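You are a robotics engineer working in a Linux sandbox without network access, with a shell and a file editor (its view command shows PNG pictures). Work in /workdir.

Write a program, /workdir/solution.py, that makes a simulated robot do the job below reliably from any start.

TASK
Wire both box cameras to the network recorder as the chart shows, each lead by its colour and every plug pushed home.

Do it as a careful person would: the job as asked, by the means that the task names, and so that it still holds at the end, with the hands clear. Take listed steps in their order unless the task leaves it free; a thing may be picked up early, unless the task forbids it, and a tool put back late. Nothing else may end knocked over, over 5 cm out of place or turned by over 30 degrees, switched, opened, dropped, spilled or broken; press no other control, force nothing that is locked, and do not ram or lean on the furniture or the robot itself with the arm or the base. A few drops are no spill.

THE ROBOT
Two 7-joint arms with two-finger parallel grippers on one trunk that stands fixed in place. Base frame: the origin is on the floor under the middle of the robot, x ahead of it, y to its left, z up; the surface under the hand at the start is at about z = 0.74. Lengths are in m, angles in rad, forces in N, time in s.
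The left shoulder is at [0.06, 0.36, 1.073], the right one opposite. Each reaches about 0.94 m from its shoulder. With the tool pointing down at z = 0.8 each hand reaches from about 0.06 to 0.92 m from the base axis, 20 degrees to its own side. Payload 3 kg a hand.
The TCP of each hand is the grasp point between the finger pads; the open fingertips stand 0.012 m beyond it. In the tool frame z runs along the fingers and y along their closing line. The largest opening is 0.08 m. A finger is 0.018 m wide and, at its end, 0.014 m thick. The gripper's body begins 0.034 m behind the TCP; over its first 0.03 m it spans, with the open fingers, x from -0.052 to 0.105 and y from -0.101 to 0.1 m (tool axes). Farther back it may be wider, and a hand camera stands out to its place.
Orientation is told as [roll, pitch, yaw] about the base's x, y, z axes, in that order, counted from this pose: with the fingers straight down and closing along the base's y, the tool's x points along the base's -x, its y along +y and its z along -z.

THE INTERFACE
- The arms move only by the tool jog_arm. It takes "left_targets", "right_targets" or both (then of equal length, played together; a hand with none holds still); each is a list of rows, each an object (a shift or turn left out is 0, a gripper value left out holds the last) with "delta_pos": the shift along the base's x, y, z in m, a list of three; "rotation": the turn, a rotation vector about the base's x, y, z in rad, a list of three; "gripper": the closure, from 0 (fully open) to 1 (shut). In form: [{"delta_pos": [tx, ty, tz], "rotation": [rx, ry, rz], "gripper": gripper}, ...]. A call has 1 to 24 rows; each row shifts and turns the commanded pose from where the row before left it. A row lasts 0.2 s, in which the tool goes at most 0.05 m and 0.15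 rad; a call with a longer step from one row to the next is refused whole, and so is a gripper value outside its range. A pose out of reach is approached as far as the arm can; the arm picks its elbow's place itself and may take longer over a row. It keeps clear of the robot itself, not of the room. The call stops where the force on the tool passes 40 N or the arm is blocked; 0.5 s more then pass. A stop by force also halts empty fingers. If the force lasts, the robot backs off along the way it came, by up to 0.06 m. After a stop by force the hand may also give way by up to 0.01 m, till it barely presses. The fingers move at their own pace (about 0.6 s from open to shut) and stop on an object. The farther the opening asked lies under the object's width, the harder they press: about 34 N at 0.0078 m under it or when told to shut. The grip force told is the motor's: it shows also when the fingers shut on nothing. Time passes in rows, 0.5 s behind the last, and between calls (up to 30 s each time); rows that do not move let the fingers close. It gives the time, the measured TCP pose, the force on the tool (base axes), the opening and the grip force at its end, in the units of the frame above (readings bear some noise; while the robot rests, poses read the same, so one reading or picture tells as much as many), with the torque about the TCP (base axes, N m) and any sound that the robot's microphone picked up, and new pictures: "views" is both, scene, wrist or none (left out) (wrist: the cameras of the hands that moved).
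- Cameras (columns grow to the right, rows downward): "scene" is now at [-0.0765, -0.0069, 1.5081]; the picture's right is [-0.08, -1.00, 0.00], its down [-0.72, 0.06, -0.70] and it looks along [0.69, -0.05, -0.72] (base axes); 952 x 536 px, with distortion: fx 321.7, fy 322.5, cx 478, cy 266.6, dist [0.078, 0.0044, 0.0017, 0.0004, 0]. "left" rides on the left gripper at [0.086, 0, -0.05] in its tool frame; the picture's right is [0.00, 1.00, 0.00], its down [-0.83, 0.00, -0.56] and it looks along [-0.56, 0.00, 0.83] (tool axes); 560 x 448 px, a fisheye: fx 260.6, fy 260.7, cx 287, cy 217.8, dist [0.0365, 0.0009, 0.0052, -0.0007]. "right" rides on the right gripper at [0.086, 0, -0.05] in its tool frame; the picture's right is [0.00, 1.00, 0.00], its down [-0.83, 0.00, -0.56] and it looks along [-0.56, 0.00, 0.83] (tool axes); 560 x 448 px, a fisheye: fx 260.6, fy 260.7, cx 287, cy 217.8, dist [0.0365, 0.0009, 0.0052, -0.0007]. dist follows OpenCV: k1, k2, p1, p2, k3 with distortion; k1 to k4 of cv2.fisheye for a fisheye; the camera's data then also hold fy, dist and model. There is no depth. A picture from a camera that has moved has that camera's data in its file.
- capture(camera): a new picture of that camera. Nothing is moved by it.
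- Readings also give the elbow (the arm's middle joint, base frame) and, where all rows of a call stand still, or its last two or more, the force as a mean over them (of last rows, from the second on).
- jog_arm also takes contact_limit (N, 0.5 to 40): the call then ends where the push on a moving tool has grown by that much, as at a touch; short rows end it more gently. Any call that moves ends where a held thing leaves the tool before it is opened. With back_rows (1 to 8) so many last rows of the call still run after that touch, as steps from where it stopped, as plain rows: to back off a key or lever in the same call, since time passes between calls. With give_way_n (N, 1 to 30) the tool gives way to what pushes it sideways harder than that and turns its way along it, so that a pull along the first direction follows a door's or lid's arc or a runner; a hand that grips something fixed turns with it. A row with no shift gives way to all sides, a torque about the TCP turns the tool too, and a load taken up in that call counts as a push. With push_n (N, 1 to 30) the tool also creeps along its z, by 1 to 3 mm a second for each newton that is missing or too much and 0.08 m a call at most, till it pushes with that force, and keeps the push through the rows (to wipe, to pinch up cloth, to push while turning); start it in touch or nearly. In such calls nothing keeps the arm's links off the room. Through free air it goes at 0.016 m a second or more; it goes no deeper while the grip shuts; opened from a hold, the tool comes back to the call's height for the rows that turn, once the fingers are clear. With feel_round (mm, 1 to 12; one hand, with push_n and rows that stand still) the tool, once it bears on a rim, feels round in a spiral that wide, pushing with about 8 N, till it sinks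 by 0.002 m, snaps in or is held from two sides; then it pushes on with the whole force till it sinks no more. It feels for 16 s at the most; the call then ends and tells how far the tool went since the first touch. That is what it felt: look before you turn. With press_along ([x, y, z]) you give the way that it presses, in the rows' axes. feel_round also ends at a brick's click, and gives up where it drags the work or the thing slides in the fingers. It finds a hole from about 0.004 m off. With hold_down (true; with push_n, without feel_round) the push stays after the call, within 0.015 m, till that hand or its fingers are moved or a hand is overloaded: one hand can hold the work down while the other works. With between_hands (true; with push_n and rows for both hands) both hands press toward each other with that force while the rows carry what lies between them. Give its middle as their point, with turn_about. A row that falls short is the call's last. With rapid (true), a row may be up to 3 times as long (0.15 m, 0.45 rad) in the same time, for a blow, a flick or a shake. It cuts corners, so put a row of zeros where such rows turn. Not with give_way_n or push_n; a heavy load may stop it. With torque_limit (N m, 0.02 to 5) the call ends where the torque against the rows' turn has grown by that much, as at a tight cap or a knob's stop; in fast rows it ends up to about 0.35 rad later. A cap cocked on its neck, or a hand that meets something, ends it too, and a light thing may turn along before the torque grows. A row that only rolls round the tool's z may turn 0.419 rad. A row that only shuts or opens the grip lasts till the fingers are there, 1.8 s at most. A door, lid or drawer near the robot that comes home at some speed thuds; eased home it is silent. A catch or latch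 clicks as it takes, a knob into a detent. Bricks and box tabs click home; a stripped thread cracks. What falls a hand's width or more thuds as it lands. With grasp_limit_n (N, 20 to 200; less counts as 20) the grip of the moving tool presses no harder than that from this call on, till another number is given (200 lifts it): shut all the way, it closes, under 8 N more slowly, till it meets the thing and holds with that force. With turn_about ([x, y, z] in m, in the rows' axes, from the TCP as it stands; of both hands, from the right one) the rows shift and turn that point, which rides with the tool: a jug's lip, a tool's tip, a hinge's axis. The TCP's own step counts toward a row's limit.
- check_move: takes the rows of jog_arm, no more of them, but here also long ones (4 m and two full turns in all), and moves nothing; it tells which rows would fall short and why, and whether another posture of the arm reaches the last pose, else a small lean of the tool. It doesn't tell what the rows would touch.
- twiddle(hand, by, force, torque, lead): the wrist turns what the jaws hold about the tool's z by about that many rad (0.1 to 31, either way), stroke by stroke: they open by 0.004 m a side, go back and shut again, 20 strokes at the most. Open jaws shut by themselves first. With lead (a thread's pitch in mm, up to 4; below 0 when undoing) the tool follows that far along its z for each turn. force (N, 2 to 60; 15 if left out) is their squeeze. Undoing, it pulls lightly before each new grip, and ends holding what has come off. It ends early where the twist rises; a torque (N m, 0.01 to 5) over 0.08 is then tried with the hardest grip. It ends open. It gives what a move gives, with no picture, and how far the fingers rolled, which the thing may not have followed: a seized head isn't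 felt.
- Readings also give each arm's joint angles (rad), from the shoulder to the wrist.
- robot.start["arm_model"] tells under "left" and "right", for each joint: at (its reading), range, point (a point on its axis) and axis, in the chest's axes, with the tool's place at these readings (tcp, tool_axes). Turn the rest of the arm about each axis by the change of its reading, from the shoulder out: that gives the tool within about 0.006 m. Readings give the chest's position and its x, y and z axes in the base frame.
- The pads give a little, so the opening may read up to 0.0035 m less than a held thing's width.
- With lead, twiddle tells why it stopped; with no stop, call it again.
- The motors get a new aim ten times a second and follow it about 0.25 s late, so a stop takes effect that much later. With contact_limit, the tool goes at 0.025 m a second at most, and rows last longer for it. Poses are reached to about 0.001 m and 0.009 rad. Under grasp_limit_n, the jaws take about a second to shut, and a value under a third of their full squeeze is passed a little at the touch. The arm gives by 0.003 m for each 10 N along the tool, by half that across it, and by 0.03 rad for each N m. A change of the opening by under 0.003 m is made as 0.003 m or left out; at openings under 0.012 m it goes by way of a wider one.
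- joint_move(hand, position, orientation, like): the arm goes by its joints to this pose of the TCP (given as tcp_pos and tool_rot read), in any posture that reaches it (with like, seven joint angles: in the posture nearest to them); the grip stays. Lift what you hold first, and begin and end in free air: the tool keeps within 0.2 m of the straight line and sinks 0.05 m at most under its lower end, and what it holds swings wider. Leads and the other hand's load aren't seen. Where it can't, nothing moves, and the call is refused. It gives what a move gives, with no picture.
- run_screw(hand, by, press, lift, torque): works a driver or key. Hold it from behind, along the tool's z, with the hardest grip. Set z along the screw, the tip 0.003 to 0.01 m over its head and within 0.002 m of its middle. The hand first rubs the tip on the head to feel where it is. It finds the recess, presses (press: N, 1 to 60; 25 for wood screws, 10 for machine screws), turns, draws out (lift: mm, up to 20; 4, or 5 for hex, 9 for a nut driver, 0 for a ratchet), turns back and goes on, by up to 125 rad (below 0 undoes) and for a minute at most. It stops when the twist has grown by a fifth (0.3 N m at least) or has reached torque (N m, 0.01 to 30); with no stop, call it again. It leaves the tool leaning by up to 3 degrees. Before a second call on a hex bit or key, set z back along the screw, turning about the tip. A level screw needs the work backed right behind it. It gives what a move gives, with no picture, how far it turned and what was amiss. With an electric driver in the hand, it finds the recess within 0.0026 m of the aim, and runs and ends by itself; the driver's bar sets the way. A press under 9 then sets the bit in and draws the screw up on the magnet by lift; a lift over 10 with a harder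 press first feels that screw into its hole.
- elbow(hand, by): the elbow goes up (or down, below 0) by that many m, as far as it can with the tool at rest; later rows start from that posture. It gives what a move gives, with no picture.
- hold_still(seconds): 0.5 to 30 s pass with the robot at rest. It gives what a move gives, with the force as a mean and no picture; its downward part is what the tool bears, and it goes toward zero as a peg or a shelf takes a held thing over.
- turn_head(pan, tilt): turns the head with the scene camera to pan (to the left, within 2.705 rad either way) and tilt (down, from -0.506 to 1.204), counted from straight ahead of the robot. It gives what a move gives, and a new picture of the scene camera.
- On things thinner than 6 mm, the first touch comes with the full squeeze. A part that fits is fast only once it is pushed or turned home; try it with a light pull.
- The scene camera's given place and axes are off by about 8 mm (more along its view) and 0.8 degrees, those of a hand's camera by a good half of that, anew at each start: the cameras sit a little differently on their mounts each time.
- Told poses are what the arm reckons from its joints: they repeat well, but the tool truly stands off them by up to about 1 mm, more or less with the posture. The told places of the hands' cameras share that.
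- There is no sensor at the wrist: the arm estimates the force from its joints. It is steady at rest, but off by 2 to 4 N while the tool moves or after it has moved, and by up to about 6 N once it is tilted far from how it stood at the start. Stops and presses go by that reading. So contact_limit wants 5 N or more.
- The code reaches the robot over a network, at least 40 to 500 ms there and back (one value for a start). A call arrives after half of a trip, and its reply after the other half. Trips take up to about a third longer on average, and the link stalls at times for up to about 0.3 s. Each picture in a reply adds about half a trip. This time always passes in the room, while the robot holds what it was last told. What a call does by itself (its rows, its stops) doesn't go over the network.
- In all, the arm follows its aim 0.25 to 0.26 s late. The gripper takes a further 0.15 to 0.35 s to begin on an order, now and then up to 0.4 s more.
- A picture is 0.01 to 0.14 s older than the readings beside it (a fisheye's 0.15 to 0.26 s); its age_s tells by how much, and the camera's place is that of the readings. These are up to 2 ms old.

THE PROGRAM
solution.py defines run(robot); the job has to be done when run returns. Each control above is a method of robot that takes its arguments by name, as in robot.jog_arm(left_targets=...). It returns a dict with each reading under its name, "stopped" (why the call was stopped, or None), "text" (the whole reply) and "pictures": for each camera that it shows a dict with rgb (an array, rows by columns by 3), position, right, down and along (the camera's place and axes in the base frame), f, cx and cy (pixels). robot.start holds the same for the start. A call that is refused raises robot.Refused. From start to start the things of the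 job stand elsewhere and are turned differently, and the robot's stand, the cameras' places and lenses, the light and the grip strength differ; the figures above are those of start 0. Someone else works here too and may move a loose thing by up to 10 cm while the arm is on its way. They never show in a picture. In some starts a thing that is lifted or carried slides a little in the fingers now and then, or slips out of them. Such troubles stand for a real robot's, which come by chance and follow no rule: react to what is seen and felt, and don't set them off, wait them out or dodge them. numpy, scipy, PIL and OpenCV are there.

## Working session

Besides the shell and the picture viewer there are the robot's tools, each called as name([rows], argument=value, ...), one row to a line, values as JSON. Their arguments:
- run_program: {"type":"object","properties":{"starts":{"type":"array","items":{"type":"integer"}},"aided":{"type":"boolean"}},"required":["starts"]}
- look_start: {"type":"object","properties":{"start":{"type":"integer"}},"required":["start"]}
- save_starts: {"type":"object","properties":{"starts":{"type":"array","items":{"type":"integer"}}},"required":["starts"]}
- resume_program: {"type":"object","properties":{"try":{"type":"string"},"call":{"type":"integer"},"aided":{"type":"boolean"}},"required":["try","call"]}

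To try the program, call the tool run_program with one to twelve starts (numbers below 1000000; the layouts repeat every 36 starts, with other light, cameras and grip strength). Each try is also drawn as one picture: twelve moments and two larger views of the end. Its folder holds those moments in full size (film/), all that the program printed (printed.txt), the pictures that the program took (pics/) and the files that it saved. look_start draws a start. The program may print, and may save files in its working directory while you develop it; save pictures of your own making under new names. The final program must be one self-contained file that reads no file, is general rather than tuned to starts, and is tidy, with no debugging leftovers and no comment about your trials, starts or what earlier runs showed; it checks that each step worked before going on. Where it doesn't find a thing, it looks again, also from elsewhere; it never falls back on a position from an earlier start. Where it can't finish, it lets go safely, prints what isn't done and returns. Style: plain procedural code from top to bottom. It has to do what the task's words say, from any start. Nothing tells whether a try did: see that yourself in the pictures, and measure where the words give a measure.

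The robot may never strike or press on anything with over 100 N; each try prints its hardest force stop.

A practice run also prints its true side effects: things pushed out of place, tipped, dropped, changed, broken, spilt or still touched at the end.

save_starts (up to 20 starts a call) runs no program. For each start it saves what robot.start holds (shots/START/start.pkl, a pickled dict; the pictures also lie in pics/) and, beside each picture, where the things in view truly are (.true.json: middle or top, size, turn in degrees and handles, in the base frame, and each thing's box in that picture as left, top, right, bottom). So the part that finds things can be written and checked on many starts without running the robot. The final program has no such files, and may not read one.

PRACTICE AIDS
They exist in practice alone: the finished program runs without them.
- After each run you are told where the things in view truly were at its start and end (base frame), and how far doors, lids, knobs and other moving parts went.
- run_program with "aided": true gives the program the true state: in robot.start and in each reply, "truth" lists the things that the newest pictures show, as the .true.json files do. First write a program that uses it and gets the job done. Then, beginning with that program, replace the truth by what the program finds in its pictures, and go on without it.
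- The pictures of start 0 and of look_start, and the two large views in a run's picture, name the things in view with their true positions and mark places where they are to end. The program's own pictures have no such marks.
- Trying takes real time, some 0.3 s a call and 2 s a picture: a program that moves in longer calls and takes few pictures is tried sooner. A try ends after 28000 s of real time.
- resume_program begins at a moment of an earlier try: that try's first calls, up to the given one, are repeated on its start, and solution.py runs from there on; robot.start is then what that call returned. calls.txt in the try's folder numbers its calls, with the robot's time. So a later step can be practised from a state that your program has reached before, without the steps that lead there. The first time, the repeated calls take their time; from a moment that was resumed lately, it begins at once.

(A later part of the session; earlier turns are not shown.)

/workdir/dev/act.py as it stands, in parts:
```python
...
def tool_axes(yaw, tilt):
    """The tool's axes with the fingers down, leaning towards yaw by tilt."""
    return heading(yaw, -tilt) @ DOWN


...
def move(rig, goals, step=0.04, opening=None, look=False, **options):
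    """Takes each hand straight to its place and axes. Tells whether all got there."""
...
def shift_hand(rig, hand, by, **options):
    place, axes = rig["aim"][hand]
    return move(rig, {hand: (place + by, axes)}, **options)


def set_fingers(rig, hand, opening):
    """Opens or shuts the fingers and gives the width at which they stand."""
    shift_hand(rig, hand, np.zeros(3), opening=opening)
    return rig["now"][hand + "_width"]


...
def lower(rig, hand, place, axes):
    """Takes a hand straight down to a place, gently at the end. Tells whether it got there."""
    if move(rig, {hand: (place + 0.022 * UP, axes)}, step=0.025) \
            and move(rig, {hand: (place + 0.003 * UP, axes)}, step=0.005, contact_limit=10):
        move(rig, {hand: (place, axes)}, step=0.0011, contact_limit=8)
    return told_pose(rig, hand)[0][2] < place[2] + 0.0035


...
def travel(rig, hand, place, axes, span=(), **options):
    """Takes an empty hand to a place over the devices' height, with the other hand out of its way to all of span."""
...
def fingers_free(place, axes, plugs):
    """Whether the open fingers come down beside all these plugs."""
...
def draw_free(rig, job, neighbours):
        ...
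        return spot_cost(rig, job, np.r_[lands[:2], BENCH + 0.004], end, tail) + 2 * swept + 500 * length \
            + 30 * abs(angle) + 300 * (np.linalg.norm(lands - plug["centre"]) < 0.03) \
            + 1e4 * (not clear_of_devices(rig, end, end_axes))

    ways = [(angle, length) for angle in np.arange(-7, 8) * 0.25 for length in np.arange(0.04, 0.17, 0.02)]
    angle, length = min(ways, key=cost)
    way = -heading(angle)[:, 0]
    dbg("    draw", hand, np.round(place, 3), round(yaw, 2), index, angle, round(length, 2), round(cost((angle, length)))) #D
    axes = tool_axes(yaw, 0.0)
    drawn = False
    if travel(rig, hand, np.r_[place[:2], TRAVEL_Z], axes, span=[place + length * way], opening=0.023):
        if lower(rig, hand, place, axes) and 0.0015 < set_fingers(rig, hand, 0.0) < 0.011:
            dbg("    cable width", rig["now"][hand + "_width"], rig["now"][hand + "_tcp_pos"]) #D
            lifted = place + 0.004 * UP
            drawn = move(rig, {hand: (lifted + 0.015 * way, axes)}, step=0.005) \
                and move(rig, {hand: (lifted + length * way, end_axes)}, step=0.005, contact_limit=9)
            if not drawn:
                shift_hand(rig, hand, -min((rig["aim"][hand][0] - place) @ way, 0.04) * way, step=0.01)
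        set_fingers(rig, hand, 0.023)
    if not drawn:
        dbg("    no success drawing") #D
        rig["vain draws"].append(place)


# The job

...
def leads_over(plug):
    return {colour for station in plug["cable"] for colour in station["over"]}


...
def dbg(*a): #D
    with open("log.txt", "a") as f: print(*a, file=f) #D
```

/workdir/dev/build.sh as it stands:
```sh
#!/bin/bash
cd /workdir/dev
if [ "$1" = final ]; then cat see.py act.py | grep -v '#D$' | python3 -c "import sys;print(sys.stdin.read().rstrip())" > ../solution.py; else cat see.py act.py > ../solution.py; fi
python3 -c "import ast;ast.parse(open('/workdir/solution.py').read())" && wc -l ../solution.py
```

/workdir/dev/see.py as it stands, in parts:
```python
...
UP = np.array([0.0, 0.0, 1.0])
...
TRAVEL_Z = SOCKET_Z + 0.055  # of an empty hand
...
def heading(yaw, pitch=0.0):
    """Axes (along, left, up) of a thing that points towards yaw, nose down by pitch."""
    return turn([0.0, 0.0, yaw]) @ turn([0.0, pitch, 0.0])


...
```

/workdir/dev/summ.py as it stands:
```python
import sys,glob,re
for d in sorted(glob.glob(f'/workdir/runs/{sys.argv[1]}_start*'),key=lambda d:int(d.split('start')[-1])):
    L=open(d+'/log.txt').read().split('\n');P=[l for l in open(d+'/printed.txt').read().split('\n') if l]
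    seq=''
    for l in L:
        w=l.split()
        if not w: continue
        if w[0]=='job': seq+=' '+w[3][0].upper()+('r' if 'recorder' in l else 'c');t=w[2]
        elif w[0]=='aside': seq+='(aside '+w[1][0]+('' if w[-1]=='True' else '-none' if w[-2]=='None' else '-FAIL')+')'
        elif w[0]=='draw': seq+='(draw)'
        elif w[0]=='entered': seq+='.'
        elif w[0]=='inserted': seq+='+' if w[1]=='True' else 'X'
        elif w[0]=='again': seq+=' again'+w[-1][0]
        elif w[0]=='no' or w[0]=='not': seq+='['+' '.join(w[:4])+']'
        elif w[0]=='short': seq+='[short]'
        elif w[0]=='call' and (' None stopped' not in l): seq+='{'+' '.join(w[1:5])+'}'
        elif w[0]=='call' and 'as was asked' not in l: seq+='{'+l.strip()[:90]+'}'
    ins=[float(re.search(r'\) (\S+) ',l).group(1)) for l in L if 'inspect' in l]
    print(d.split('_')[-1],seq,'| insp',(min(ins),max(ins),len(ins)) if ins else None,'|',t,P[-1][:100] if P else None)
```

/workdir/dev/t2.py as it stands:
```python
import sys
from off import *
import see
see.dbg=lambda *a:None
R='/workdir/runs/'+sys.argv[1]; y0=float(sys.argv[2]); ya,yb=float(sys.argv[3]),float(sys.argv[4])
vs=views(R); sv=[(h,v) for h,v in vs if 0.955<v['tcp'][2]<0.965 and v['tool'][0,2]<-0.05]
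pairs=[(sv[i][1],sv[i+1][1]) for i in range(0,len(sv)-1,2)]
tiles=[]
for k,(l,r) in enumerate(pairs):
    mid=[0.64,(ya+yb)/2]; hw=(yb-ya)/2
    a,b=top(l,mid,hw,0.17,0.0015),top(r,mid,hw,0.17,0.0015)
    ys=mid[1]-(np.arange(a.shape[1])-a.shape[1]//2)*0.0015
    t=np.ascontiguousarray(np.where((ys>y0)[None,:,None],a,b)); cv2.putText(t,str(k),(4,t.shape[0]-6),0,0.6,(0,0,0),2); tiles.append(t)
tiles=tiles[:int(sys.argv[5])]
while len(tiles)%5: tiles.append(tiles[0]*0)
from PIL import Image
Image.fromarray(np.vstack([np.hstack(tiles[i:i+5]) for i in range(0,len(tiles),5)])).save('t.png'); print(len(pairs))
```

run_program(starts=[93600,94071,94542,95014,95484,95955,96425,96897,97368,97840,98312,98783], aided=false)

```text
start 93600: the program ran to its end; ended at 363 s after 198 calls; force stops 0; side effects: none; picture: runs/026_start93600/film.png
truly, at the start (base frame, m): blue network lead middle [0.552, 0.155, 0.742]; blue network plug middle [0.627, 0.33, 0.746], turned -71.0 degrees; blue network plug middle [0.718, 0.06, 0.746], turned -71.0 degrees; red power lead middle [0.624, 0.21, 0.743]; red power plug middle [0.702, 0.291, 0.746], turned -88.0 degrees; red power plug middle [0.709, 0.136, 0.746], turned -87.0 degrees; yellow network lead middle [0.588, -0.212, 0.742]; yellow network plug middle [0.751, -0.31, 0.746], turned -72.0 degrees; yellow network plug middle [0.667, -0.037, 0.746], turned -74.0 degrees; green power lead middle [0.525, -0.047, 0.744]; green power plug middle [0.585, -0.14, 0.747], turned -103.0 degrees; green power plug middle [0.623, 0.007, 0.746], turned -104.0 degrees; sensor block middle [0.588, -0.469, 0.75], turned -98.0 degrees; sensor cradle middle [0.678, -0.469, 0.749], turned -80.0 degrees
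truly, at the end (base frame, m): blue network lead middle [0.652, 0.161, 0.754]; blue network plug middle [0.766, 0.332, 0.78], turned -90.0 degrees; blue network plug middle [0.766, -0.013, 0.78], turned -90.0 degrees; red power lead middle [0.684, 0.214, 0.77]; red power plug middle [0.765, 0.29, 0.78], turned -90.0 degrees; red power plug middle [0.764, 0.136, 0.781], turned -90.0 degrees; yellow network lead middle [0.665, -0.112, 0.755]; yellow network plug middle [0.767, -0.31, 0.78], turned -90.0 degrees; yellow network plug middle [0.766, 0.086, 0.78], turned -90.0 degrees; green power lead middle [0.685, -0.19, 0.77]; green power plug middle [0.765, -0.268, 0.78], turned -90.0 degrees; green power plug middle [0.765, -0.114, 0.781], turned -90.0 degrees; sensor block middle [0.588, -0.469, 0.75], turned -98.0 degrees; sensor cradle middle [0.678, -0.469, 0.749], turned -80.0 degrees; camera board middle [0.778, -0.474, 0.756], turned -90.0 degrees; dome base middle [0.64, -0.598, 0.756], turned -65.0 degrees
Both cameras are wired.

start 94071: the program ran to its end; ended at 403 s after 185 calls; force stops 0; side effects: none; picture: runs/026_start94071/film.png
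truly, at the start (base frame, m): blue network lead middle [0.529, 0.28, 0.743]; blue network plug middle [0.61, 0.455, 0.746], turned -72.0 degrees; blue network plug middle [0.691, 0.181, 0.746], turned -74.0 degrees; red power lead middle [0.598, 0.199, 0.743]; red power plug middle [0.667, 0.287, 0.746], turned -82.0 degrees; red power plug middle [0.689, 0.134, 0.746], turned -82.0 degrees; yellow network lead middle [0.544, -0.046, 0.742]; yellow network plug middle [0.624, -0.219, 0.746], turned -107.0 degrees; yellow network plug middle [0.707, 0.054, 0.746], turned -107.0 degrees; green power lead middle [0.63, -0.068, 0.743]; green power plug middle [0.686, -0.165, 0.746], turned -106.0 degrees; green power plug middle [0.729, -0.016, 0.746], turned -106.0 degrees; sensor block middle [0.588, -0.369, 0.75], turned -98.0 degrees; sensor cradle middle [0.678, -0.369, 0.749], turned -80.0 degrees; camera board middle [0.778, -0.374, 0.756], turned -90.0 degrees
truly, at the end (base frame, m): blue network lead middle [0.652, 0.261, 0.754]; blue network plug middle [0.767, 0.432, 0.78], turned -90.0 degrees; blue network plug middle [0.766, 0.086, 0.78], turned -90.0 degrees; red power lead middle [0.685, 0.313, 0.768]; red power plug middle [0.765, 0.39, 0.78], turned -90.0 degrees; red power plug middle [0.765, 0.236, 0.78], turned -90.0 degrees; yellow network lead middle [0.665, -0.013, 0.754]; yellow network plug middle [0.766, -0.21, 0.78], turned -90.0 degrees; yellow network plug middle [0.767, 0.186, 0.78], turned -90.0 degrees; green power lead middle [0.685, -0.091, 0.77]; green power plug middle [0.765, -0.168, 0.78], turned -90.0 degrees; green power plug middle [0.765, -0.014, 0.78], turned -90.0 degrees; sensor block middle [0.588, -0.369, 0.75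], turned -98.0 degrees; sensor cradle middle [0.678, -0.369, 0.749], turned -80.0 degrees; dome base middle [0.64, -0.498, 0.756], turned -65.0 degrees; camera board middle [0.778, -0.374, 0.756], turned -90.0 degrees
Both cameras are wired.

start 94542: the program ran to its end; ended at 358 s after 187 calls; force stops 0; side effects: none; picture: runs/026_start94542/film.png
truly, at the start (base frame, m): blue network lead middle [0.547, 0.17, 0.742]; blue network plug middle [0.665, 0.32, 0.746], turned -86.0 degrees; blue network plug middle [0.682, 0.035, 0.746], turned -86.0 degrees; red power lead middle [0.556, 0.163, 0.743]; red power plug middle [0.653, 0.219, 0.746], turned -104.0 degrees; red power plug middle [0.616, 0.068, 0.746], turned -104.0 degrees; yellow network lead middle [0.488, -0.127, 0.742]; yellow network plug middle [0.546, -0.308, 0.746], turned -114.0 degrees; yellow network plug middle [0.663, -0.048, 0.746], turned -114.0 degrees; green power lead middle [0.59, -0.192, 0.743]; green power plug middle [0.647, -0.289, 0.746], turned -106.0 degrees; green power plug middle [0.689, -0.139, 0.746], turned -106.0 degrees; sensor block middle [0.588, -0.519, 0.75], turned -98.0 degrees
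truly, at the end (base frame, m): blue network lead middle [0.651, 0.111, 0.754]; blue network plug middle [0.766, 0.282, 0.78], turned -90.0 degrees; blue network plug middle [0.766, -0.063, 0.78], turned -90.0 degrees; red power lead middle [0.685, 0.163, 0.769]; red power plug middle [0.765, 0.24, 0.78], turned -90.0 degrees; red power plug middle [0.765, 0.086, 0.78], turned -90.0 degrees; yellow network lead middle [0.665, -0.163, 0.755]; yellow network plug middle [0.767, -0.36, 0.78], turned -90.0 degrees; yellow network plug middle [0.766, 0.036, 0.78], turned -90.0 degrees; green power lead middle [0.685, -0.241, 0.771]; green power plug middle [0.765, -0.318, 0.781], turned -90.0 degrees; green power plug middle [0.765, -0.164, 0.781], turned -90.0 degrees; sensor block middle [0.588, -0.519, 0.75], turned -98.0 degrees; sensor cradle middle [0.678, -0.519, 0.749], turned -80.0 degrees; camera board middle [0.778, -0.524, 0.756], turned -90.0 degrees
Both cameras are wired.

start 95014: the program ran to its end; ended at 372 s after 183 calls; force stops 0; side effects: none; picture: runs/026_start95014/film.png
truly, at the start (base frame, m): blue network lead middle [0.554, 0.127, 0.742]; blue network plug middle [0.687, 0.263, 0.746], turned -93.0 degrees; blue network plug middle [0.674, -0.022, 0.746], turned -93.0 degrees; red power lead middle [0.552, 0.114, 0.743]; red power plug middle [0.615, 0.207, 0.746], turned -78.0 degrees; red power plug middle [0.647, 0.056, 0.746], turned -78.0 degrees; yellow network lead middle [0.575, -0.228, 0.742]; yellow network plug middle [0.672, -0.393, 0.746], turned -101.0 degrees; yellow network plug middle [0.727, -0.113, 0.746], turned -101.0 degrees; green power lead middle [0.566, -0.099, 0.744]; green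 power plug middle [0.612, -0.193, 0.747], turned -108.0 degrees; green power plug middle [0.672, -0.067, 0.746], turned -115.0 degrees; sensor block middle [0.588, -0.519, 0.75], turned -98.0 degrees; sensor cradle middle [0.678, -0.519, 0.749], turned -80.0 degrees
truly, at the end (base frame, m): blue network lead middle [0.651, 0.111, 0.754]; blue network plug middle [0.766, 0.282, 0.78], turned -90.0 degrees; blue network plug middle [0.767, -0.063, 0.78], turned -90.0 degrees; red power lead middle [0.684, 0.163, 0.771]; red power plug middle [0.764, 0.24, 0.781], turned -90.0 degrees; red power plug middle [0.765, 0.086, 0.78], turned -90.0 degrees; yellow network lead middle [0.665, -0.162, 0.755]; yellow network plug middle [0.767, -0.359, 0.78], turned -90.0 degrees; yellow network plug middle [0.767, 0.037, 0.78], turned -90.0 degrees; green power lead middle [0.685, -0.24, 0.769]; green power plug middle [0.765, -0.318, 0.78], turned -90.0 degrees; green power plug middle [0.765, -0.164, 0.78], turned -90.0 degrees; sensor block middle [0.588, -0.519, 0.75], turned -98.0 degrees; sensor cradle middle [0.678, -0.519, 0.749], turned -80.0 degrees; camera board middle [0.778, -0.524, 0.756], turned -90.0 degrees
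Both cameras are wired.

start 95484: the program ran to its end; ended at 404 s after 191 calls; force stops 0; side effects: none; picture: runs/026_start95484/film.png
truly, at the start (base frame, m): blue network lead middle [0.511, 0.267, 0.742]; blue network plug middle [0.586, 0.43, 0.746], turned -70.0 degrees; blue network plug middle [0.682, 0.162, 0.746], turned -70.0 degrees; red power lead middle [0.585, 0.317, 0.743]; red power plug middle [0.686, 0.365, 0.746], turned -108.0 degrees; red power plug middle [0.637, 0.218, 0.746], turned -108.0 degrees; yellow network lead middle [0.521, -0.016, 0.743]; yellow network plug middle [0.605, -0.188, 0.746], turned -109.0 degrees; yellow network plug middle [0.7, 0.08, 0.746], turned -110.0 degrees; green power lead middle [0.536, 0.007, 0.743]; green power plug middle [0.644, -0.022, 0.746], turned -61.0 degrees; green power plug middle [0.57, 0.114, 0.746], turned -61.0 degrees; sensor block middle [0.588, -0.369, 0.75], turned -98.0 degrees; sensor cradle middle [0.678, -0.369, 0.749], turned -80.0 degrees; camera board middle [0.778, -0.374, 0.756], turned -90.0 degrees
truly, at the end (base frame, m): blue network lead middle [0.654, 0.27, 0.754]; blue network plug middle [0.766, 0.432, 0.78], turned -90.0 degrees; blue network plug middle [0.767, 0.086, 0.78], turned -90.0 degrees; red power lead middle [0.685, 0.313, 0.769]; red power plug middle [0.765, 0.39, 0.78], turned -90.0 degrees; red power plug middle [0.765, 0.236, 0.78], turned -90.0 degrees; yellow network lead middle [0.657, -0.016, 0.756]; yellow network plug middle [0.766, -0.21, 0.78], turned -90.0 degrees; yellow network plug middle [0.767, 0.186, 0.78], turned -90.0 degrees; green power lead middle [0.685, -0.091, 0.77]; green power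 plug middle [0.765, -0.168, 0.78], turned -90.0 degrees; green power plug middle [0.765, -0.014, 0.78], turned -90.0 degrees; sensor block middle [0.588, -0.369, 0.75], turned -98.0 degrees; sensor cradle middle [0.678, -0.369, 0.749], turned -80.0 degrees; dome base middle [0.64, -0.498, 0.756], turned -65.0 degrees; camera board middle [0.778, -0.374, 0.756], turned -90.0 degrees
Both cameras are wired.

start 95955: the program ran to its end; ended at 358 s after 181 calls; force stops 0; side effects: none; picture: runs/026_start95955/film.png
truly, at the start (base frame, m): blue network lead middle [0.515, 0.156, 0.742]; blue network plug middle [0.6, 0.327, 0.746], turned -75.0 degrees; blue network plug middle [0.675, 0.052, 0.746], turned -75.0 degrees; red power lead middle [0.606, 0.221, 0.743]; red power plug middle [0.704, 0.276, 0.746], turned -104.0 degrees; red power plug middle [0.665, 0.125, 0.746], turned -104.0 degrees; yellow network lead middle [0.527, -0.173, 0.742]; yellow network plug middle [0.658, -0.312, 0.746], turned -89.0 degrees; yellow network plug middle [0.651, -0.027, 0.746], turned -89.0 degrees; green power lead middle [0.604, -0.211, 0.743]; green power plug middle [0.713, -0.238, 0.746], turned -60.0 degrees; green power plug middle [0.635, -0.104, 0.746], turned -60.0 degrees; sensor block middle [0.588, -0.469, 0.75], turned -98.0 degrees; sensor cradle middle [0.678, -0.469, 0.749], turned -80.0 degrees; camera board middle [0.778, -0.474, 0.756], turned -90.0 degrees; dome base middle [0.64, -0.598, 0.756], turned -65.0 degrees
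truly, at the end (base frame, m): blue network lead middle [0.652, 0.161, 0.754]; blue network plug middle [0.767, 0.332, 0.78], turned -90.0 degrees; blue network plug middle [0.767, -0.014, 0.78], turned -90.0 degrees; red power lead middle [0.685, 0.213, 0.769]; red power plug middle [0.765, 0.29, 0.78], turned -90.0 degrees; red power plug middle [0.765, 0.136, 0.78], turned -90.0 degrees; yellow network lead middle [0.665, -0.113, 0.755]; yellow network plug middle [0.766, -0.31, 0.78], turned -90.0 degrees; yellow network plug middle [0.766, 0.086, 0.78], turned -90.0 degrees; green power lead middle [0.685, -0.191, 0.771]; green power plug middle [0.764, -0.268, 0.781], turned -90.0 degrees; green power plug middle [0.765, -0.114, 0.78], turned -90.0 degrees; sensor block middle [0.588, -0.469, 0.75], turned -98.0 degrees; sensor cradle middle [0.678, -0.469, 0.749], turned -80.0 degrees; camera board middle [0.778, -0.474, 0.756], turned -90.0 degrees; dome base middle [0.64, -0.598, 0.756], turned -65.0 degrees
Both cameras are wired.

start 96425: the program ran to its end; ended at 670 s after 298 calls; force stops 0; side effects: none; picture: runs/026_start96425/film.png
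truly, at the start (base frame, m): blue network lead middle [0.574, 0.226, 0.742]; blue network plug middle [0.7, 0.37, 0.746], turned -89.0 degrees; blue network plug middle [0.703, 0.085, 0.746], turned -89.0 degrees; red power lead middle [0.648, 0.086, 0.744]; red power plug middle [0.731, 0.162, 0.746], turned -91.0 degrees; red power plug middle [0.728, 0.007, 0.746], turned -91.0 degrees; yellow network lead middle [0.613, -0.192, 0.742]; yellow network plug middle [0.749, -0.326, 0.746], turned -86.0 degrees; yellow network plug middle [0.731, -0.042, 0.746], turned -86.0 degrees; green power lead middle [0.613, -0.154, 0.743]; green power plug middle [0.681, -0.243, 0.746], turned -99.0 degrees; green power plug middle [0.705, -0.09, 0.746], turned -99.0 degrees; sensor block middle [0.588, -0.469, 0.75], turned -98.0 degrees; sensor cradle middle [0.678, -0.469, 0.749], turned -80.0 degrees
truly, at the end (base frame, m): blue network lead middle [0.652, 0.158, 0.754]; blue network plug middle [0.767, 0.332, 0.78], turned -90.0 degrees; blue network plug middle [0.767, -0.014, 0.78], turned -90.0 degrees; red power lead middle [0.688, 0.225, 0.774]; red power plug middle [0.764, 0.29, 0.78], turned -90.0 degrees; red power plug middle [0.765, 0.136, 0.78], turned -89.0 degrees; yellow network lead middle [0.665, -0.113, 0.754]; yellow network plug middle [0.767, -0.31, 0.78], turned -90.0 degrees; yellow network plug middle [0.767, 0.086, 0.78], turned -90.0 degrees; green power lead middle [0.685, -0.191, 0.77]; green power plug middle [0.765, -0.268, 0.78], turned -90.0 degrees; green power plug middle [0.764, -0.114, 0.781], turned -90.0 degrees; sensor block middle [0.588, -0.469, 0.75], turned -98.0 degrees; sensor cradle middle [0.678, -0.469, 0.749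], turned -80.0 degrees; camera board middle [0.778, -0.474, 0.756], turned -90.0 degrees; dome base middle [0.64, -0.598, 0.756], turned -65.0 degrees
Both cameras are wired.

start 96897: the program ran to its end; ended at 359 s after 196 calls; force stops 0; side effects: none; picture: runs/026_start96897/film.png
truly, at the start (base frame, m): blue network lead middle [0.524, 0.159, 0.743]; blue network plug middle [0.658, 0.295, 0.746], turned -92.0 degrees; blue network plug middle [0.643, 0.013, 0.747], turned -93.0 degrees; red power lead middle [0.615, 0.023, 0.743]; red power plug middle [0.662, 0.124, 0.746], turned -69.0 degrees; red power plug middle [0.718, -0.02, 0.746], turned -69.0 degrees; yellow network lead middle [0.574, -0.248, 0.742]; yellow network plug middle [0.7, -0.392, 0.746], turned -91.0 degrees; yellow network plug middle [0.703, -0.107, 0.746], turned -91.0 degrees; green power lead middle [0.637, -0.215, 0.743]; green power plug middle [0.66, -0.324, 0.746], turned -124.0 degrees; green power plug middle [0.747, -0.195, 0.746], turned -124.0 degrees; sensor block middle [0.588, -0.519, 0.75], turned -98.0 degrees; sensor cradle middle [0.678, -0.519, 0.749], turned -80.0 degrees
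truly, at the end (base frame, m): blue network lead middle [0.651, 0.111, 0.754]; blue network plug middle [0.766, 0.282, 0.78], turned -90.0 degrees; blue network plug middle [0.767, -0.064, 0.78], turned -90.0 degrees; red power lead middle [0.684, 0.163, 0.77]; red power plug middle [0.764, 0.24, 0.78], turned -90.0 degrees; red power plug middle [0.765, 0.086, 0.78], turned -90.0 degrees; yellow network lead middle [0.665, -0.163, 0.754]; yellow network plug middle [0.767, -0.36, 0.78], turned -90.0 degrees; yellow network plug middle [0.767, 0.036, 0.78], turned -90.0 degrees; green power lead middle [0.685, -0.241, 0.77]; green power plug middle [0.765, -0.318, 0.78], turned -90.0 degrees; green power plug middle [0.765, -0.164, 0.78], turned -90.0 degrees; sensor block middle [0.588, -0.519, 0.75], turned -98.0 degrees; sensor cradle middle [0.678, -0.519, 0.749], turned -80.0 degrees; camera board middle [0.778, -0.524, 0.756], turned -90.0 degrees
Both cameras are wired.

start 97368: the program ran to its end; ended at 360 s after 184 calls; force stops 0; side effects: none; picture: runs/026_start97368/film.png
truly, at the start (base frame, m): blue network lead middle [0.519, 0.244, 0.742]; blue network plug middle [0.688, 0.333, 0.746], turned -110.0 degrees; blue network plug middle [0.588, 0.067, 0.746], turned -111.0 degrees; red power lead middle [0.602, 0.164, 0.743]; red power plug middle [0.672, 0.252, 0.746], turned -83.0 degrees; red power plug middle [0.692, 0.098, 0.746], turned -83.0 degrees; yellow network lead middle [0.483, -0.141, 0.743]; yellow network plug middle [0.58, -0.302, 0.746], turned -105.0 degrees; yellow network plug middle [0.655, -0.027, 0.746], turned -105.0 degrees; green power lead middle [0.531, -0.102, 0.743]; green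 power plug middle [0.641, -0.121, 0.746], turned -56.0 degrees; green power plug middle [0.554, 0.008, 0.746], turned -56.0 degrees; sensor block middle [0.588, -0.469, 0.75], turned -98.0 degrees; sensor cradle middle [0.678, -0.469, 0.749], turned -80.0 degrees; camera board middle [0.778, -0.474, 0.756], turned -90.0 degrees
truly, at the end (base frame, m): blue network lead middle [0.652, 0.161, 0.754]; blue network plug middle [0.766, 0.332, 0.78], turned -90.0 degrees; blue network plug middle [0.766, -0.013, 0.78], turned -90.0 degrees; red power lead middle [0.685, 0.214, 0.768]; red power plug middle [0.765, 0.291, 0.78], turned -91.0 degrees; red power plug middle [0.765, 0.136, 0.78], turned -90.0 degrees; yellow network lead middle [0.658, -0.116, 0.756]; yellow network plug middle [0.767, -0.31, 0.78], turned -90.0 degrees; yellow network plug middle [0.766, 0.086, 0.78], turned -90.0 degrees; green power lead middle [0.685, -0.192, 0.768]; green power plug middle [0.765, -0.268, 0.78], turned -90.0 degrees; green power plug middle [0.765, -0.114, 0.78], turned -89.0 degrees; sensor block middle [0.588, -0.469, 0.75], turned -98.0 degrees; sensor cradle middle [0.678, -0.469, 0.749], turned -80.0 degrees; camera board middle [0.778, -0.474, 0.756], turned -90.0 degrees; dome base middle [0.64, -0.598, 0.756], turned -65.0 degrees
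Both cameras are wired.

start 97840: the program ran to its end; ended at 357 s after 175 calls; force stops 0; side effects: none; picture: runs/026_start97840/film.png
truly, at the start (base frame, m): blue network lead middle [0.523, 0.137, 0.742]; blue network plug middle [0.565, 0.324, 0.746], turned -61.0 degrees; blue network plug middle [0.701, 0.073, 0.746], turned -61.0 degrees; red power lead middle [0.621, 0.109, 0.744]; red power plug middle [0.709, 0.179, 0.746], turned -96.0 degrees; red power plug middle [0.689, 0.01, 0.747], turned -107.0 degrees; yellow network lead middle [0.529, -0.233, 0.742]; yellow network plug middle [0.697, -0.324, 0.746], turned -70.0 degrees; yellow network plug middle [0.6, -0.056, 0.746], turned -70.0 degrees; green power lead middle [0.636, -0.12, 0.743]; green power plug middle [0.693, -0.216, 0.746], turned -106.0 degrees; green power plug middle [0.735, -0.067, 0.746], turned -106.0 degrees; sensor block middle [0.588, -0.469, 0.75], turned -98.0 degrees; sensor cradle middle [0.678, -0.469, 0.749], turned -80.0 degrees
truly, at the end (base frame, m): blue network lead middle [0.652, 0.161, 0.754]; blue network plug middle [0.767, 0.332, 0.78], turned -90.0 degrees; blue network plug middle [0.767, -0.014, 0.78], turned -90.0 degrees; red power lead middle [0.685, 0.213, 0.77]; red power plug middle [0.765, 0.29, 0.78], turned -90.0 degrees; red power plug middle [0.765, 0.136, 0.78], turned -90.0 degrees; yellow network lead middle [0.665, -0.112, 0.755]; yellow network plug middle [0.766, -0.31, 0.78], turned -90.0 degrees; yellow network plug middle [0.767, 0.086, 0.78], turned -90.0 degrees; green power lead middle [0.685, -0.191, 0.77]; green power plug middle [0.765, -0.268, 0.78], turned -90.0 degrees; green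 power plug middle [0.765, -0.114, 0.78], turned -90.0 degrees; sensor block middle [0.588, -0.469, 0.75], turned -98.0 degrees; sensor cradle middle [0.678, -0.469, 0.749], turned -80.0 degrees; camera board middle [0.778, -0.474, 0.756], turned -90.0 degrees; dome base middle [0.64, -0.598, 0.756], turned -65.0 degrees
Both cameras are wired.

start 98312: the program ran to its end; ended at 303 s after 166 calls; force stops 0; side effects: none; picture: runs/026_start98312/film.png
truly, at the start (base frame, m): blue network lead middle [0.535, 0.251, 0.742]; blue network plug middle [0.697, 0.351, 0.746], turned -107.0 degrees; blue network plug middle [0.615, 0.078, 0.746], turned -107.0 degrees; red power lead middle [0.605, 0.247, 0.743]; red power plug middle [0.705, 0.296, 0.746], turned -108.0 degrees; red power plug middle [0.658, 0.148, 0.746], turned -108.0 degrees; yellow network lead middle [0.549, -0.216, 0.742]; yellow network plug middle [0.678, -0.357, 0.746], turned -89.0 degrees; yellow network plug middle [0.675, -0.072, 0.746], turned -89.0 degrees; green power lead middle [0.627, -0.191, 0.743]; green power plug middle [0.685, -0.286, 0.746], turned -105.0 degrees; green power plug middle [0.725, -0.137, 0.746], turned -105.0 degrees; sensor cradle middle [0.678, -0.469, 0.749], turned -80.0 degrees; sensor block middle [0.588, -0.469, 0.75], turned -98.0 degrees
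truly, at the end (base frame, m): blue network lead middle [0.652, 0.161, 0.754]; blue network plug middle [0.766, 0.332, 0.78], turned -90.0 degrees; blue network plug middle [0.767, -0.013, 0.78], turned -90.0 degrees; red power lead middle [0.685, 0.213, 0.769]; red power plug middle [0.765, 0.29, 0.78], turned -90.0 degrees; red power plug middle [0.765, 0.136, 0.78], turned -90.0 degrees; yellow network lead middle [0.665, -0.112, 0.755]; yellow network plug middle [0.767, -0.31, 0.78], turned -90.0 degrees; yellow network plug middle [0.766, 0.086, 0.78], turned -90.0 degrees; green power lead middle [0.685, -0.191, 0.769]; green power plug middle [0.765, -0.268, 0.78], turned -90.0 degrees; green power plug middle [0.765, -0.114, 0.78], turned -89.0 degrees; sensor block middle [0.588, -0.469, 0.75], turned -98.0 degrees; sensor cradle middle [0.678, -0.469, 0.749], turned -80.0 degrees; camera board middle [0.778, -0.474, 0.756], turned -90.0 degrees; dome base middle [0.64, -0.598, 0.756], turned -65.0 degrees
Both cameras are wired.

start 98783: the program ran to its end; ended at 389 s after 217 calls; force stops 0; side effects: none; picture: runs/026_start98783/film.png
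truly, at the start (base frame, m): blue network lead middle [0.535, 0.204, 0.742]; blue network plug middle [0.642, 0.362, 0.746], turned -82.0 degrees; blue network plug middle [0.68, 0.08, 0.746], turned -82.0 degrees; red power lead middle [0.673, 0.134, 0.743]; red power plug middle [0.769, 0.191, 0.746], turned -103.0 degrees; red power plug middle [0.734, 0.04, 0.746], turned -103.0 degrees; yellow network lead middle [0.547, -0.218, 0.742]; yellow network plug middle [0.718, -0.302, 0.746], turned -68.0 degrees; yellow network plug middle [0.61, -0.038, 0.746], turned -68.0 degrees; green power lead middle [0.674, -0.107, 0.743]; green power plug middle [0.768, -0.167, 0.746], turned -78.0 degrees; green power plug middle [0.737, -0.015, 0.746], turned -78.0 degrees; sensor block middle [0.588, -0.469, 0.75], turned -98.0 degrees; sensor cradle middle [0.678, -0.469, 0.749], turned -80.0 degrees
truly, at the end (base frame, m): blue network lead middle [0.652, 0.161, 0.754]; blue network plug middle [0.766, 0.332, 0.78], turned -90.0 degrees; blue network plug middle [0.766, -0.013, 0.78], turned -90.0 degrees; red power lead middle [0.684, 0.213, 0.771]; red power plug middle [0.764, 0.29, 0.78], turned -90.0 degrees; red power plug middle [0.764, 0.136, 0.781], turned -90.0 degrees; yellow network lead middle [0.665, -0.112, 0.755]; yellow network plug middle [0.767, -0.309, 0.78], turned -90.0 degrees; yellow network plug middle [0.767, 0.086, 0.78], turned -90.0 degrees; green power lead middle [0.685, -0.191, 0.769]; green power plug middle [0.765, -0.268, 0.78], turned -89.0 degrees; green power plug middle [0.765, -0.114, 0.78], turned -90.0 degrees; sensor block middle [0.588, -0.469, 0.75], turned -98.0 degrees; sensor cradle middle [0.678, -0.469, 0.749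], turned -80.0 degrees; camera board middle [0.778, -0.474, 0.756], turned -90.0 degrees; dome base middle [0.64, -0.598, 0.756], turned -65.0 degrees
Both cameras are wired.
```

```bash
cd /workdir/dev; python3 t2.py 026_start96425 0.011 -0.05 0.42 25; cat off.py
```

```text
32
from cam import loadpic,load,glob,pickle,save,json,zoom
from see import *
import time,re
np.set_printoptions(precision=1,suppress=True,linewidth=200)
AT=np.array([0.086,0,-0.05]);AX=np.array([[0,1,0],[-0.8267,0,-0.5627],[-0.5627,0,0.8267]])
def pose(p):
    ax=np.array([p['right'],p['down'],p['along']]);tool=Rotation.from_matrix(ax.T@AX).as_matrix()
    return p['position']-tool@AT,tool
def views(R):
    M={}
    for h in ('left','right'):
        p=loadpic(R+f'/pics/001_{h}.png');M[h]=measure_mount(p,*pose(p),0.08)[0]
    out=[]
    for f in sorted(glob.glob(R+'/pics/*.png')):
        if '000_' in f: continue
        p=loadpic(f);h='left' if 'left' in f else 'right'
        out.append((h,mounted_view(p,*pose(p),M[h])))
    return out
def top(v,mid,hw,hd,step=0.001,z=0.746):
    return np.clip(sample(v,plane(np.array([mid[0],mid[1],z]),np.array([0,-1.,0]),np.array([-1.,0,0]),hw,hd,step)),0,255).astype(np.uint8)
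```

View /workdir/dev/t.png

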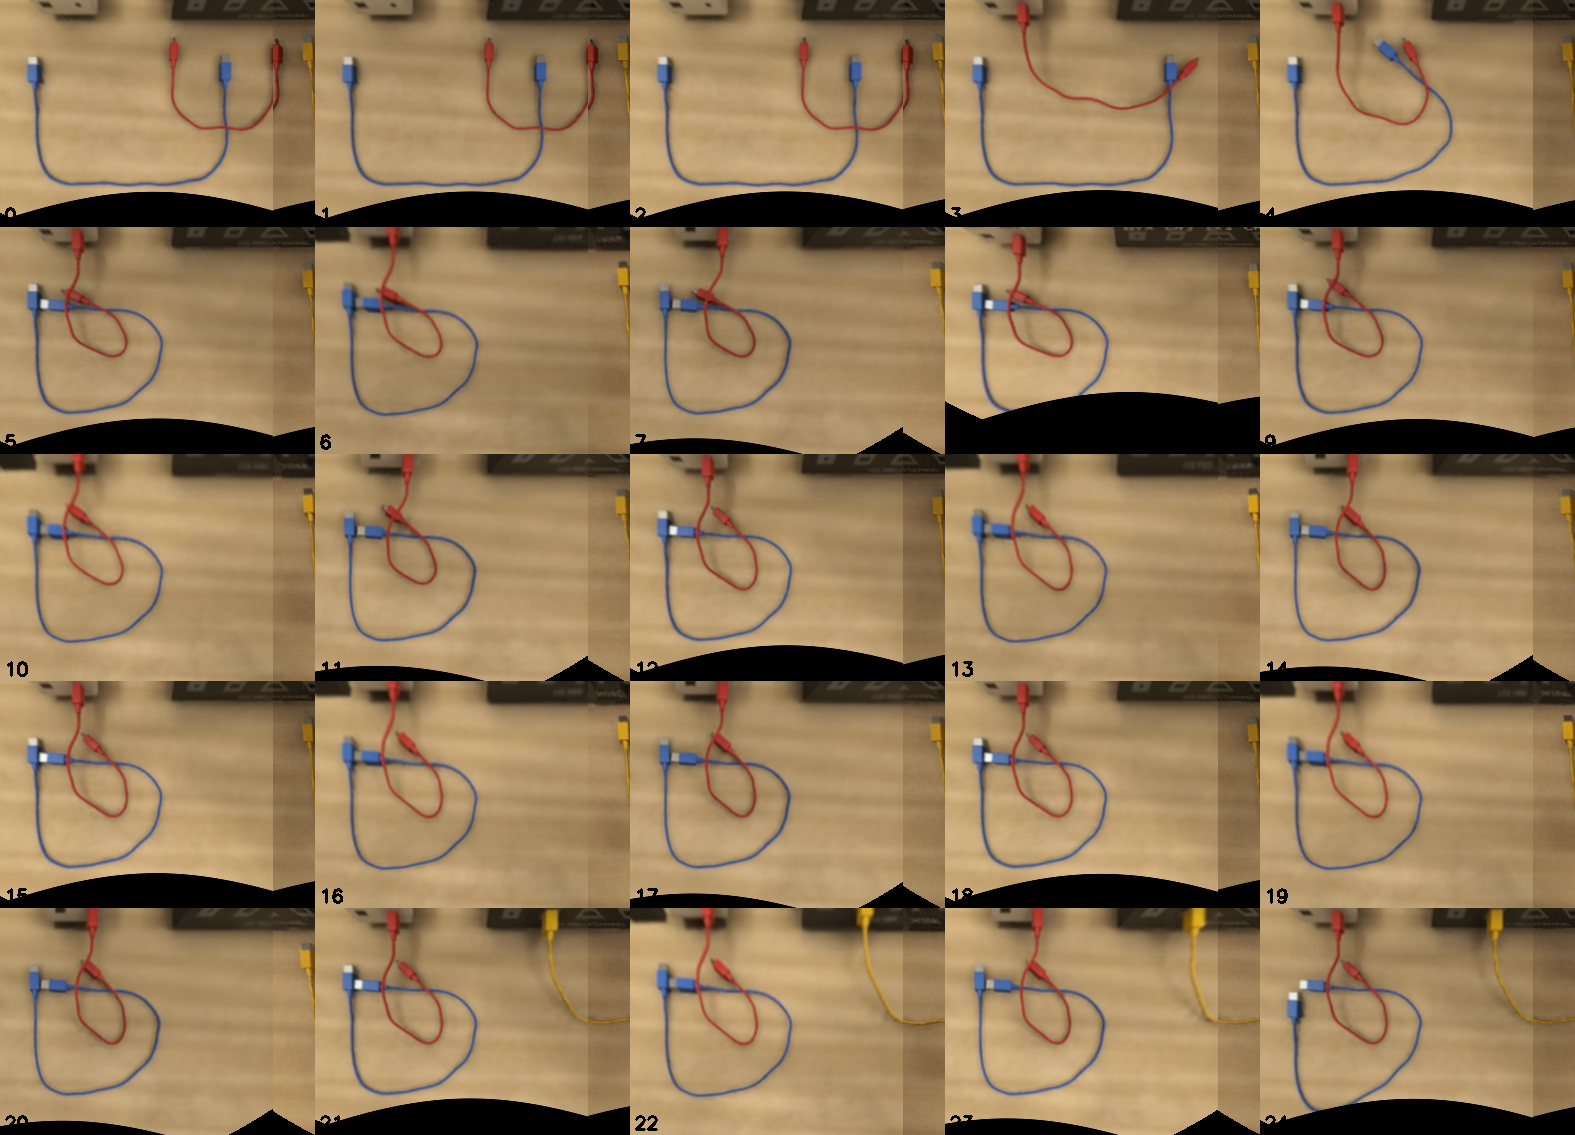

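```bash
cd /workdir/dev; cp act.py act_v3.py; python3 - <<'EOF'
s = open('act.py').read()
old = s[s.index('    axes = tool_axes(yaw, 0.0)\n    drawn = False'):s.index('        set_fingers(rig, hand, 0.023)\n    if not drawn:')]
new = '''    axes = tool_axes(yaw, 0.0)
    # A plug that is only hemmed in is lifted over its neighbour; any other stays low, to pass under what lies over it.
    hemmed_in = not (fingers_free(plug["centre"], heading(plug["yaw"]), neighbours) or leads_over(plug))
    lift = 0.04 * hemmed_in * UP
    dbg("    hemmed", hemmed_in) #D
    drawn = False
    if travel(rig, hand, np.r_[place[:2], TRAVEL_Z], axes, span=[place + length * way], opening=0.023):
        if lower(rig, hand, place, axes) and 0.0015 < set_fingers(rig, hand, 0.0) < 0.011:
            dbg("    cable width", rig["now"][hand + "_width"], rig["now"][hand + "_tcp_pos"]) #D
            lifted = place + 0.004 * UP + lift
            drawn = move(rig, {hand: (lifted + 0.015 * way, axes)}, step=0.005) \\
                and move(rig, {hand: (lifted + length * way, end_axes)}, step=0.005, contact_limit=9)
            if not drawn:
                shift_hand(rig, hand, -min((rig["aim"][hand][0] - place) @ way, 0.04) * way, step=0.01)
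            if hemmed_in:
                shift_hand(rig, hand, (place[2] + 0.004 - rig["aim"][hand][0][2]) * UP, step=0.005, contact_limit=8)
'''
s = s.replace(old, new)
s = s.replace("    lift = 0.04 * hemmed_in * UP\n", "").replace("lifted = place + 0.004 * UP + lift", "lifted = place + (0.045 if hemmed_in else 0.004) * UP")
open('act.py','w').write(s)
EOF
diff act_v3.py act.py; sed -i "s/elif w\[0\]=='draw': seq+='(draw)'/elif w[0]=='draw': seq+='(draw)'\n        elif w[0]=='hemmed' and w[1]=='True': seq+='^'/" summ.py; ./build.sh; python3 -c "print([36*(9000+23*i)+l for i,l in enumerate((17,17,17,17,17,17,12,22))])"
```

```text
514a515,517
>     # A plug that is only hemmed in is lifted over its neighbour; any other stays low, to pass under what lies over it.
>     hemmed_in = not (fingers_free(plug["centre"], heading(plug["yaw"]), neighbours) or leads_over(plug))
>     dbg("    hemmed", hemmed_in) #D
519c522
<             lifted = place + 0.004 * UP
---
>             lifted = place + (0.045 if hemmed_in else 0.004) * UP
523a527,528
>             if hemmed_in:
>                 shift_hand(rig, hand, (place[2] + 0.004 - rig["aim"][hand][0][2]) * UP, step=0.005, contact_limit=8)
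1175 ../solution.py
[324017, 324845, 325673, 326501, 327329, 328157, 328980, 329818]
```

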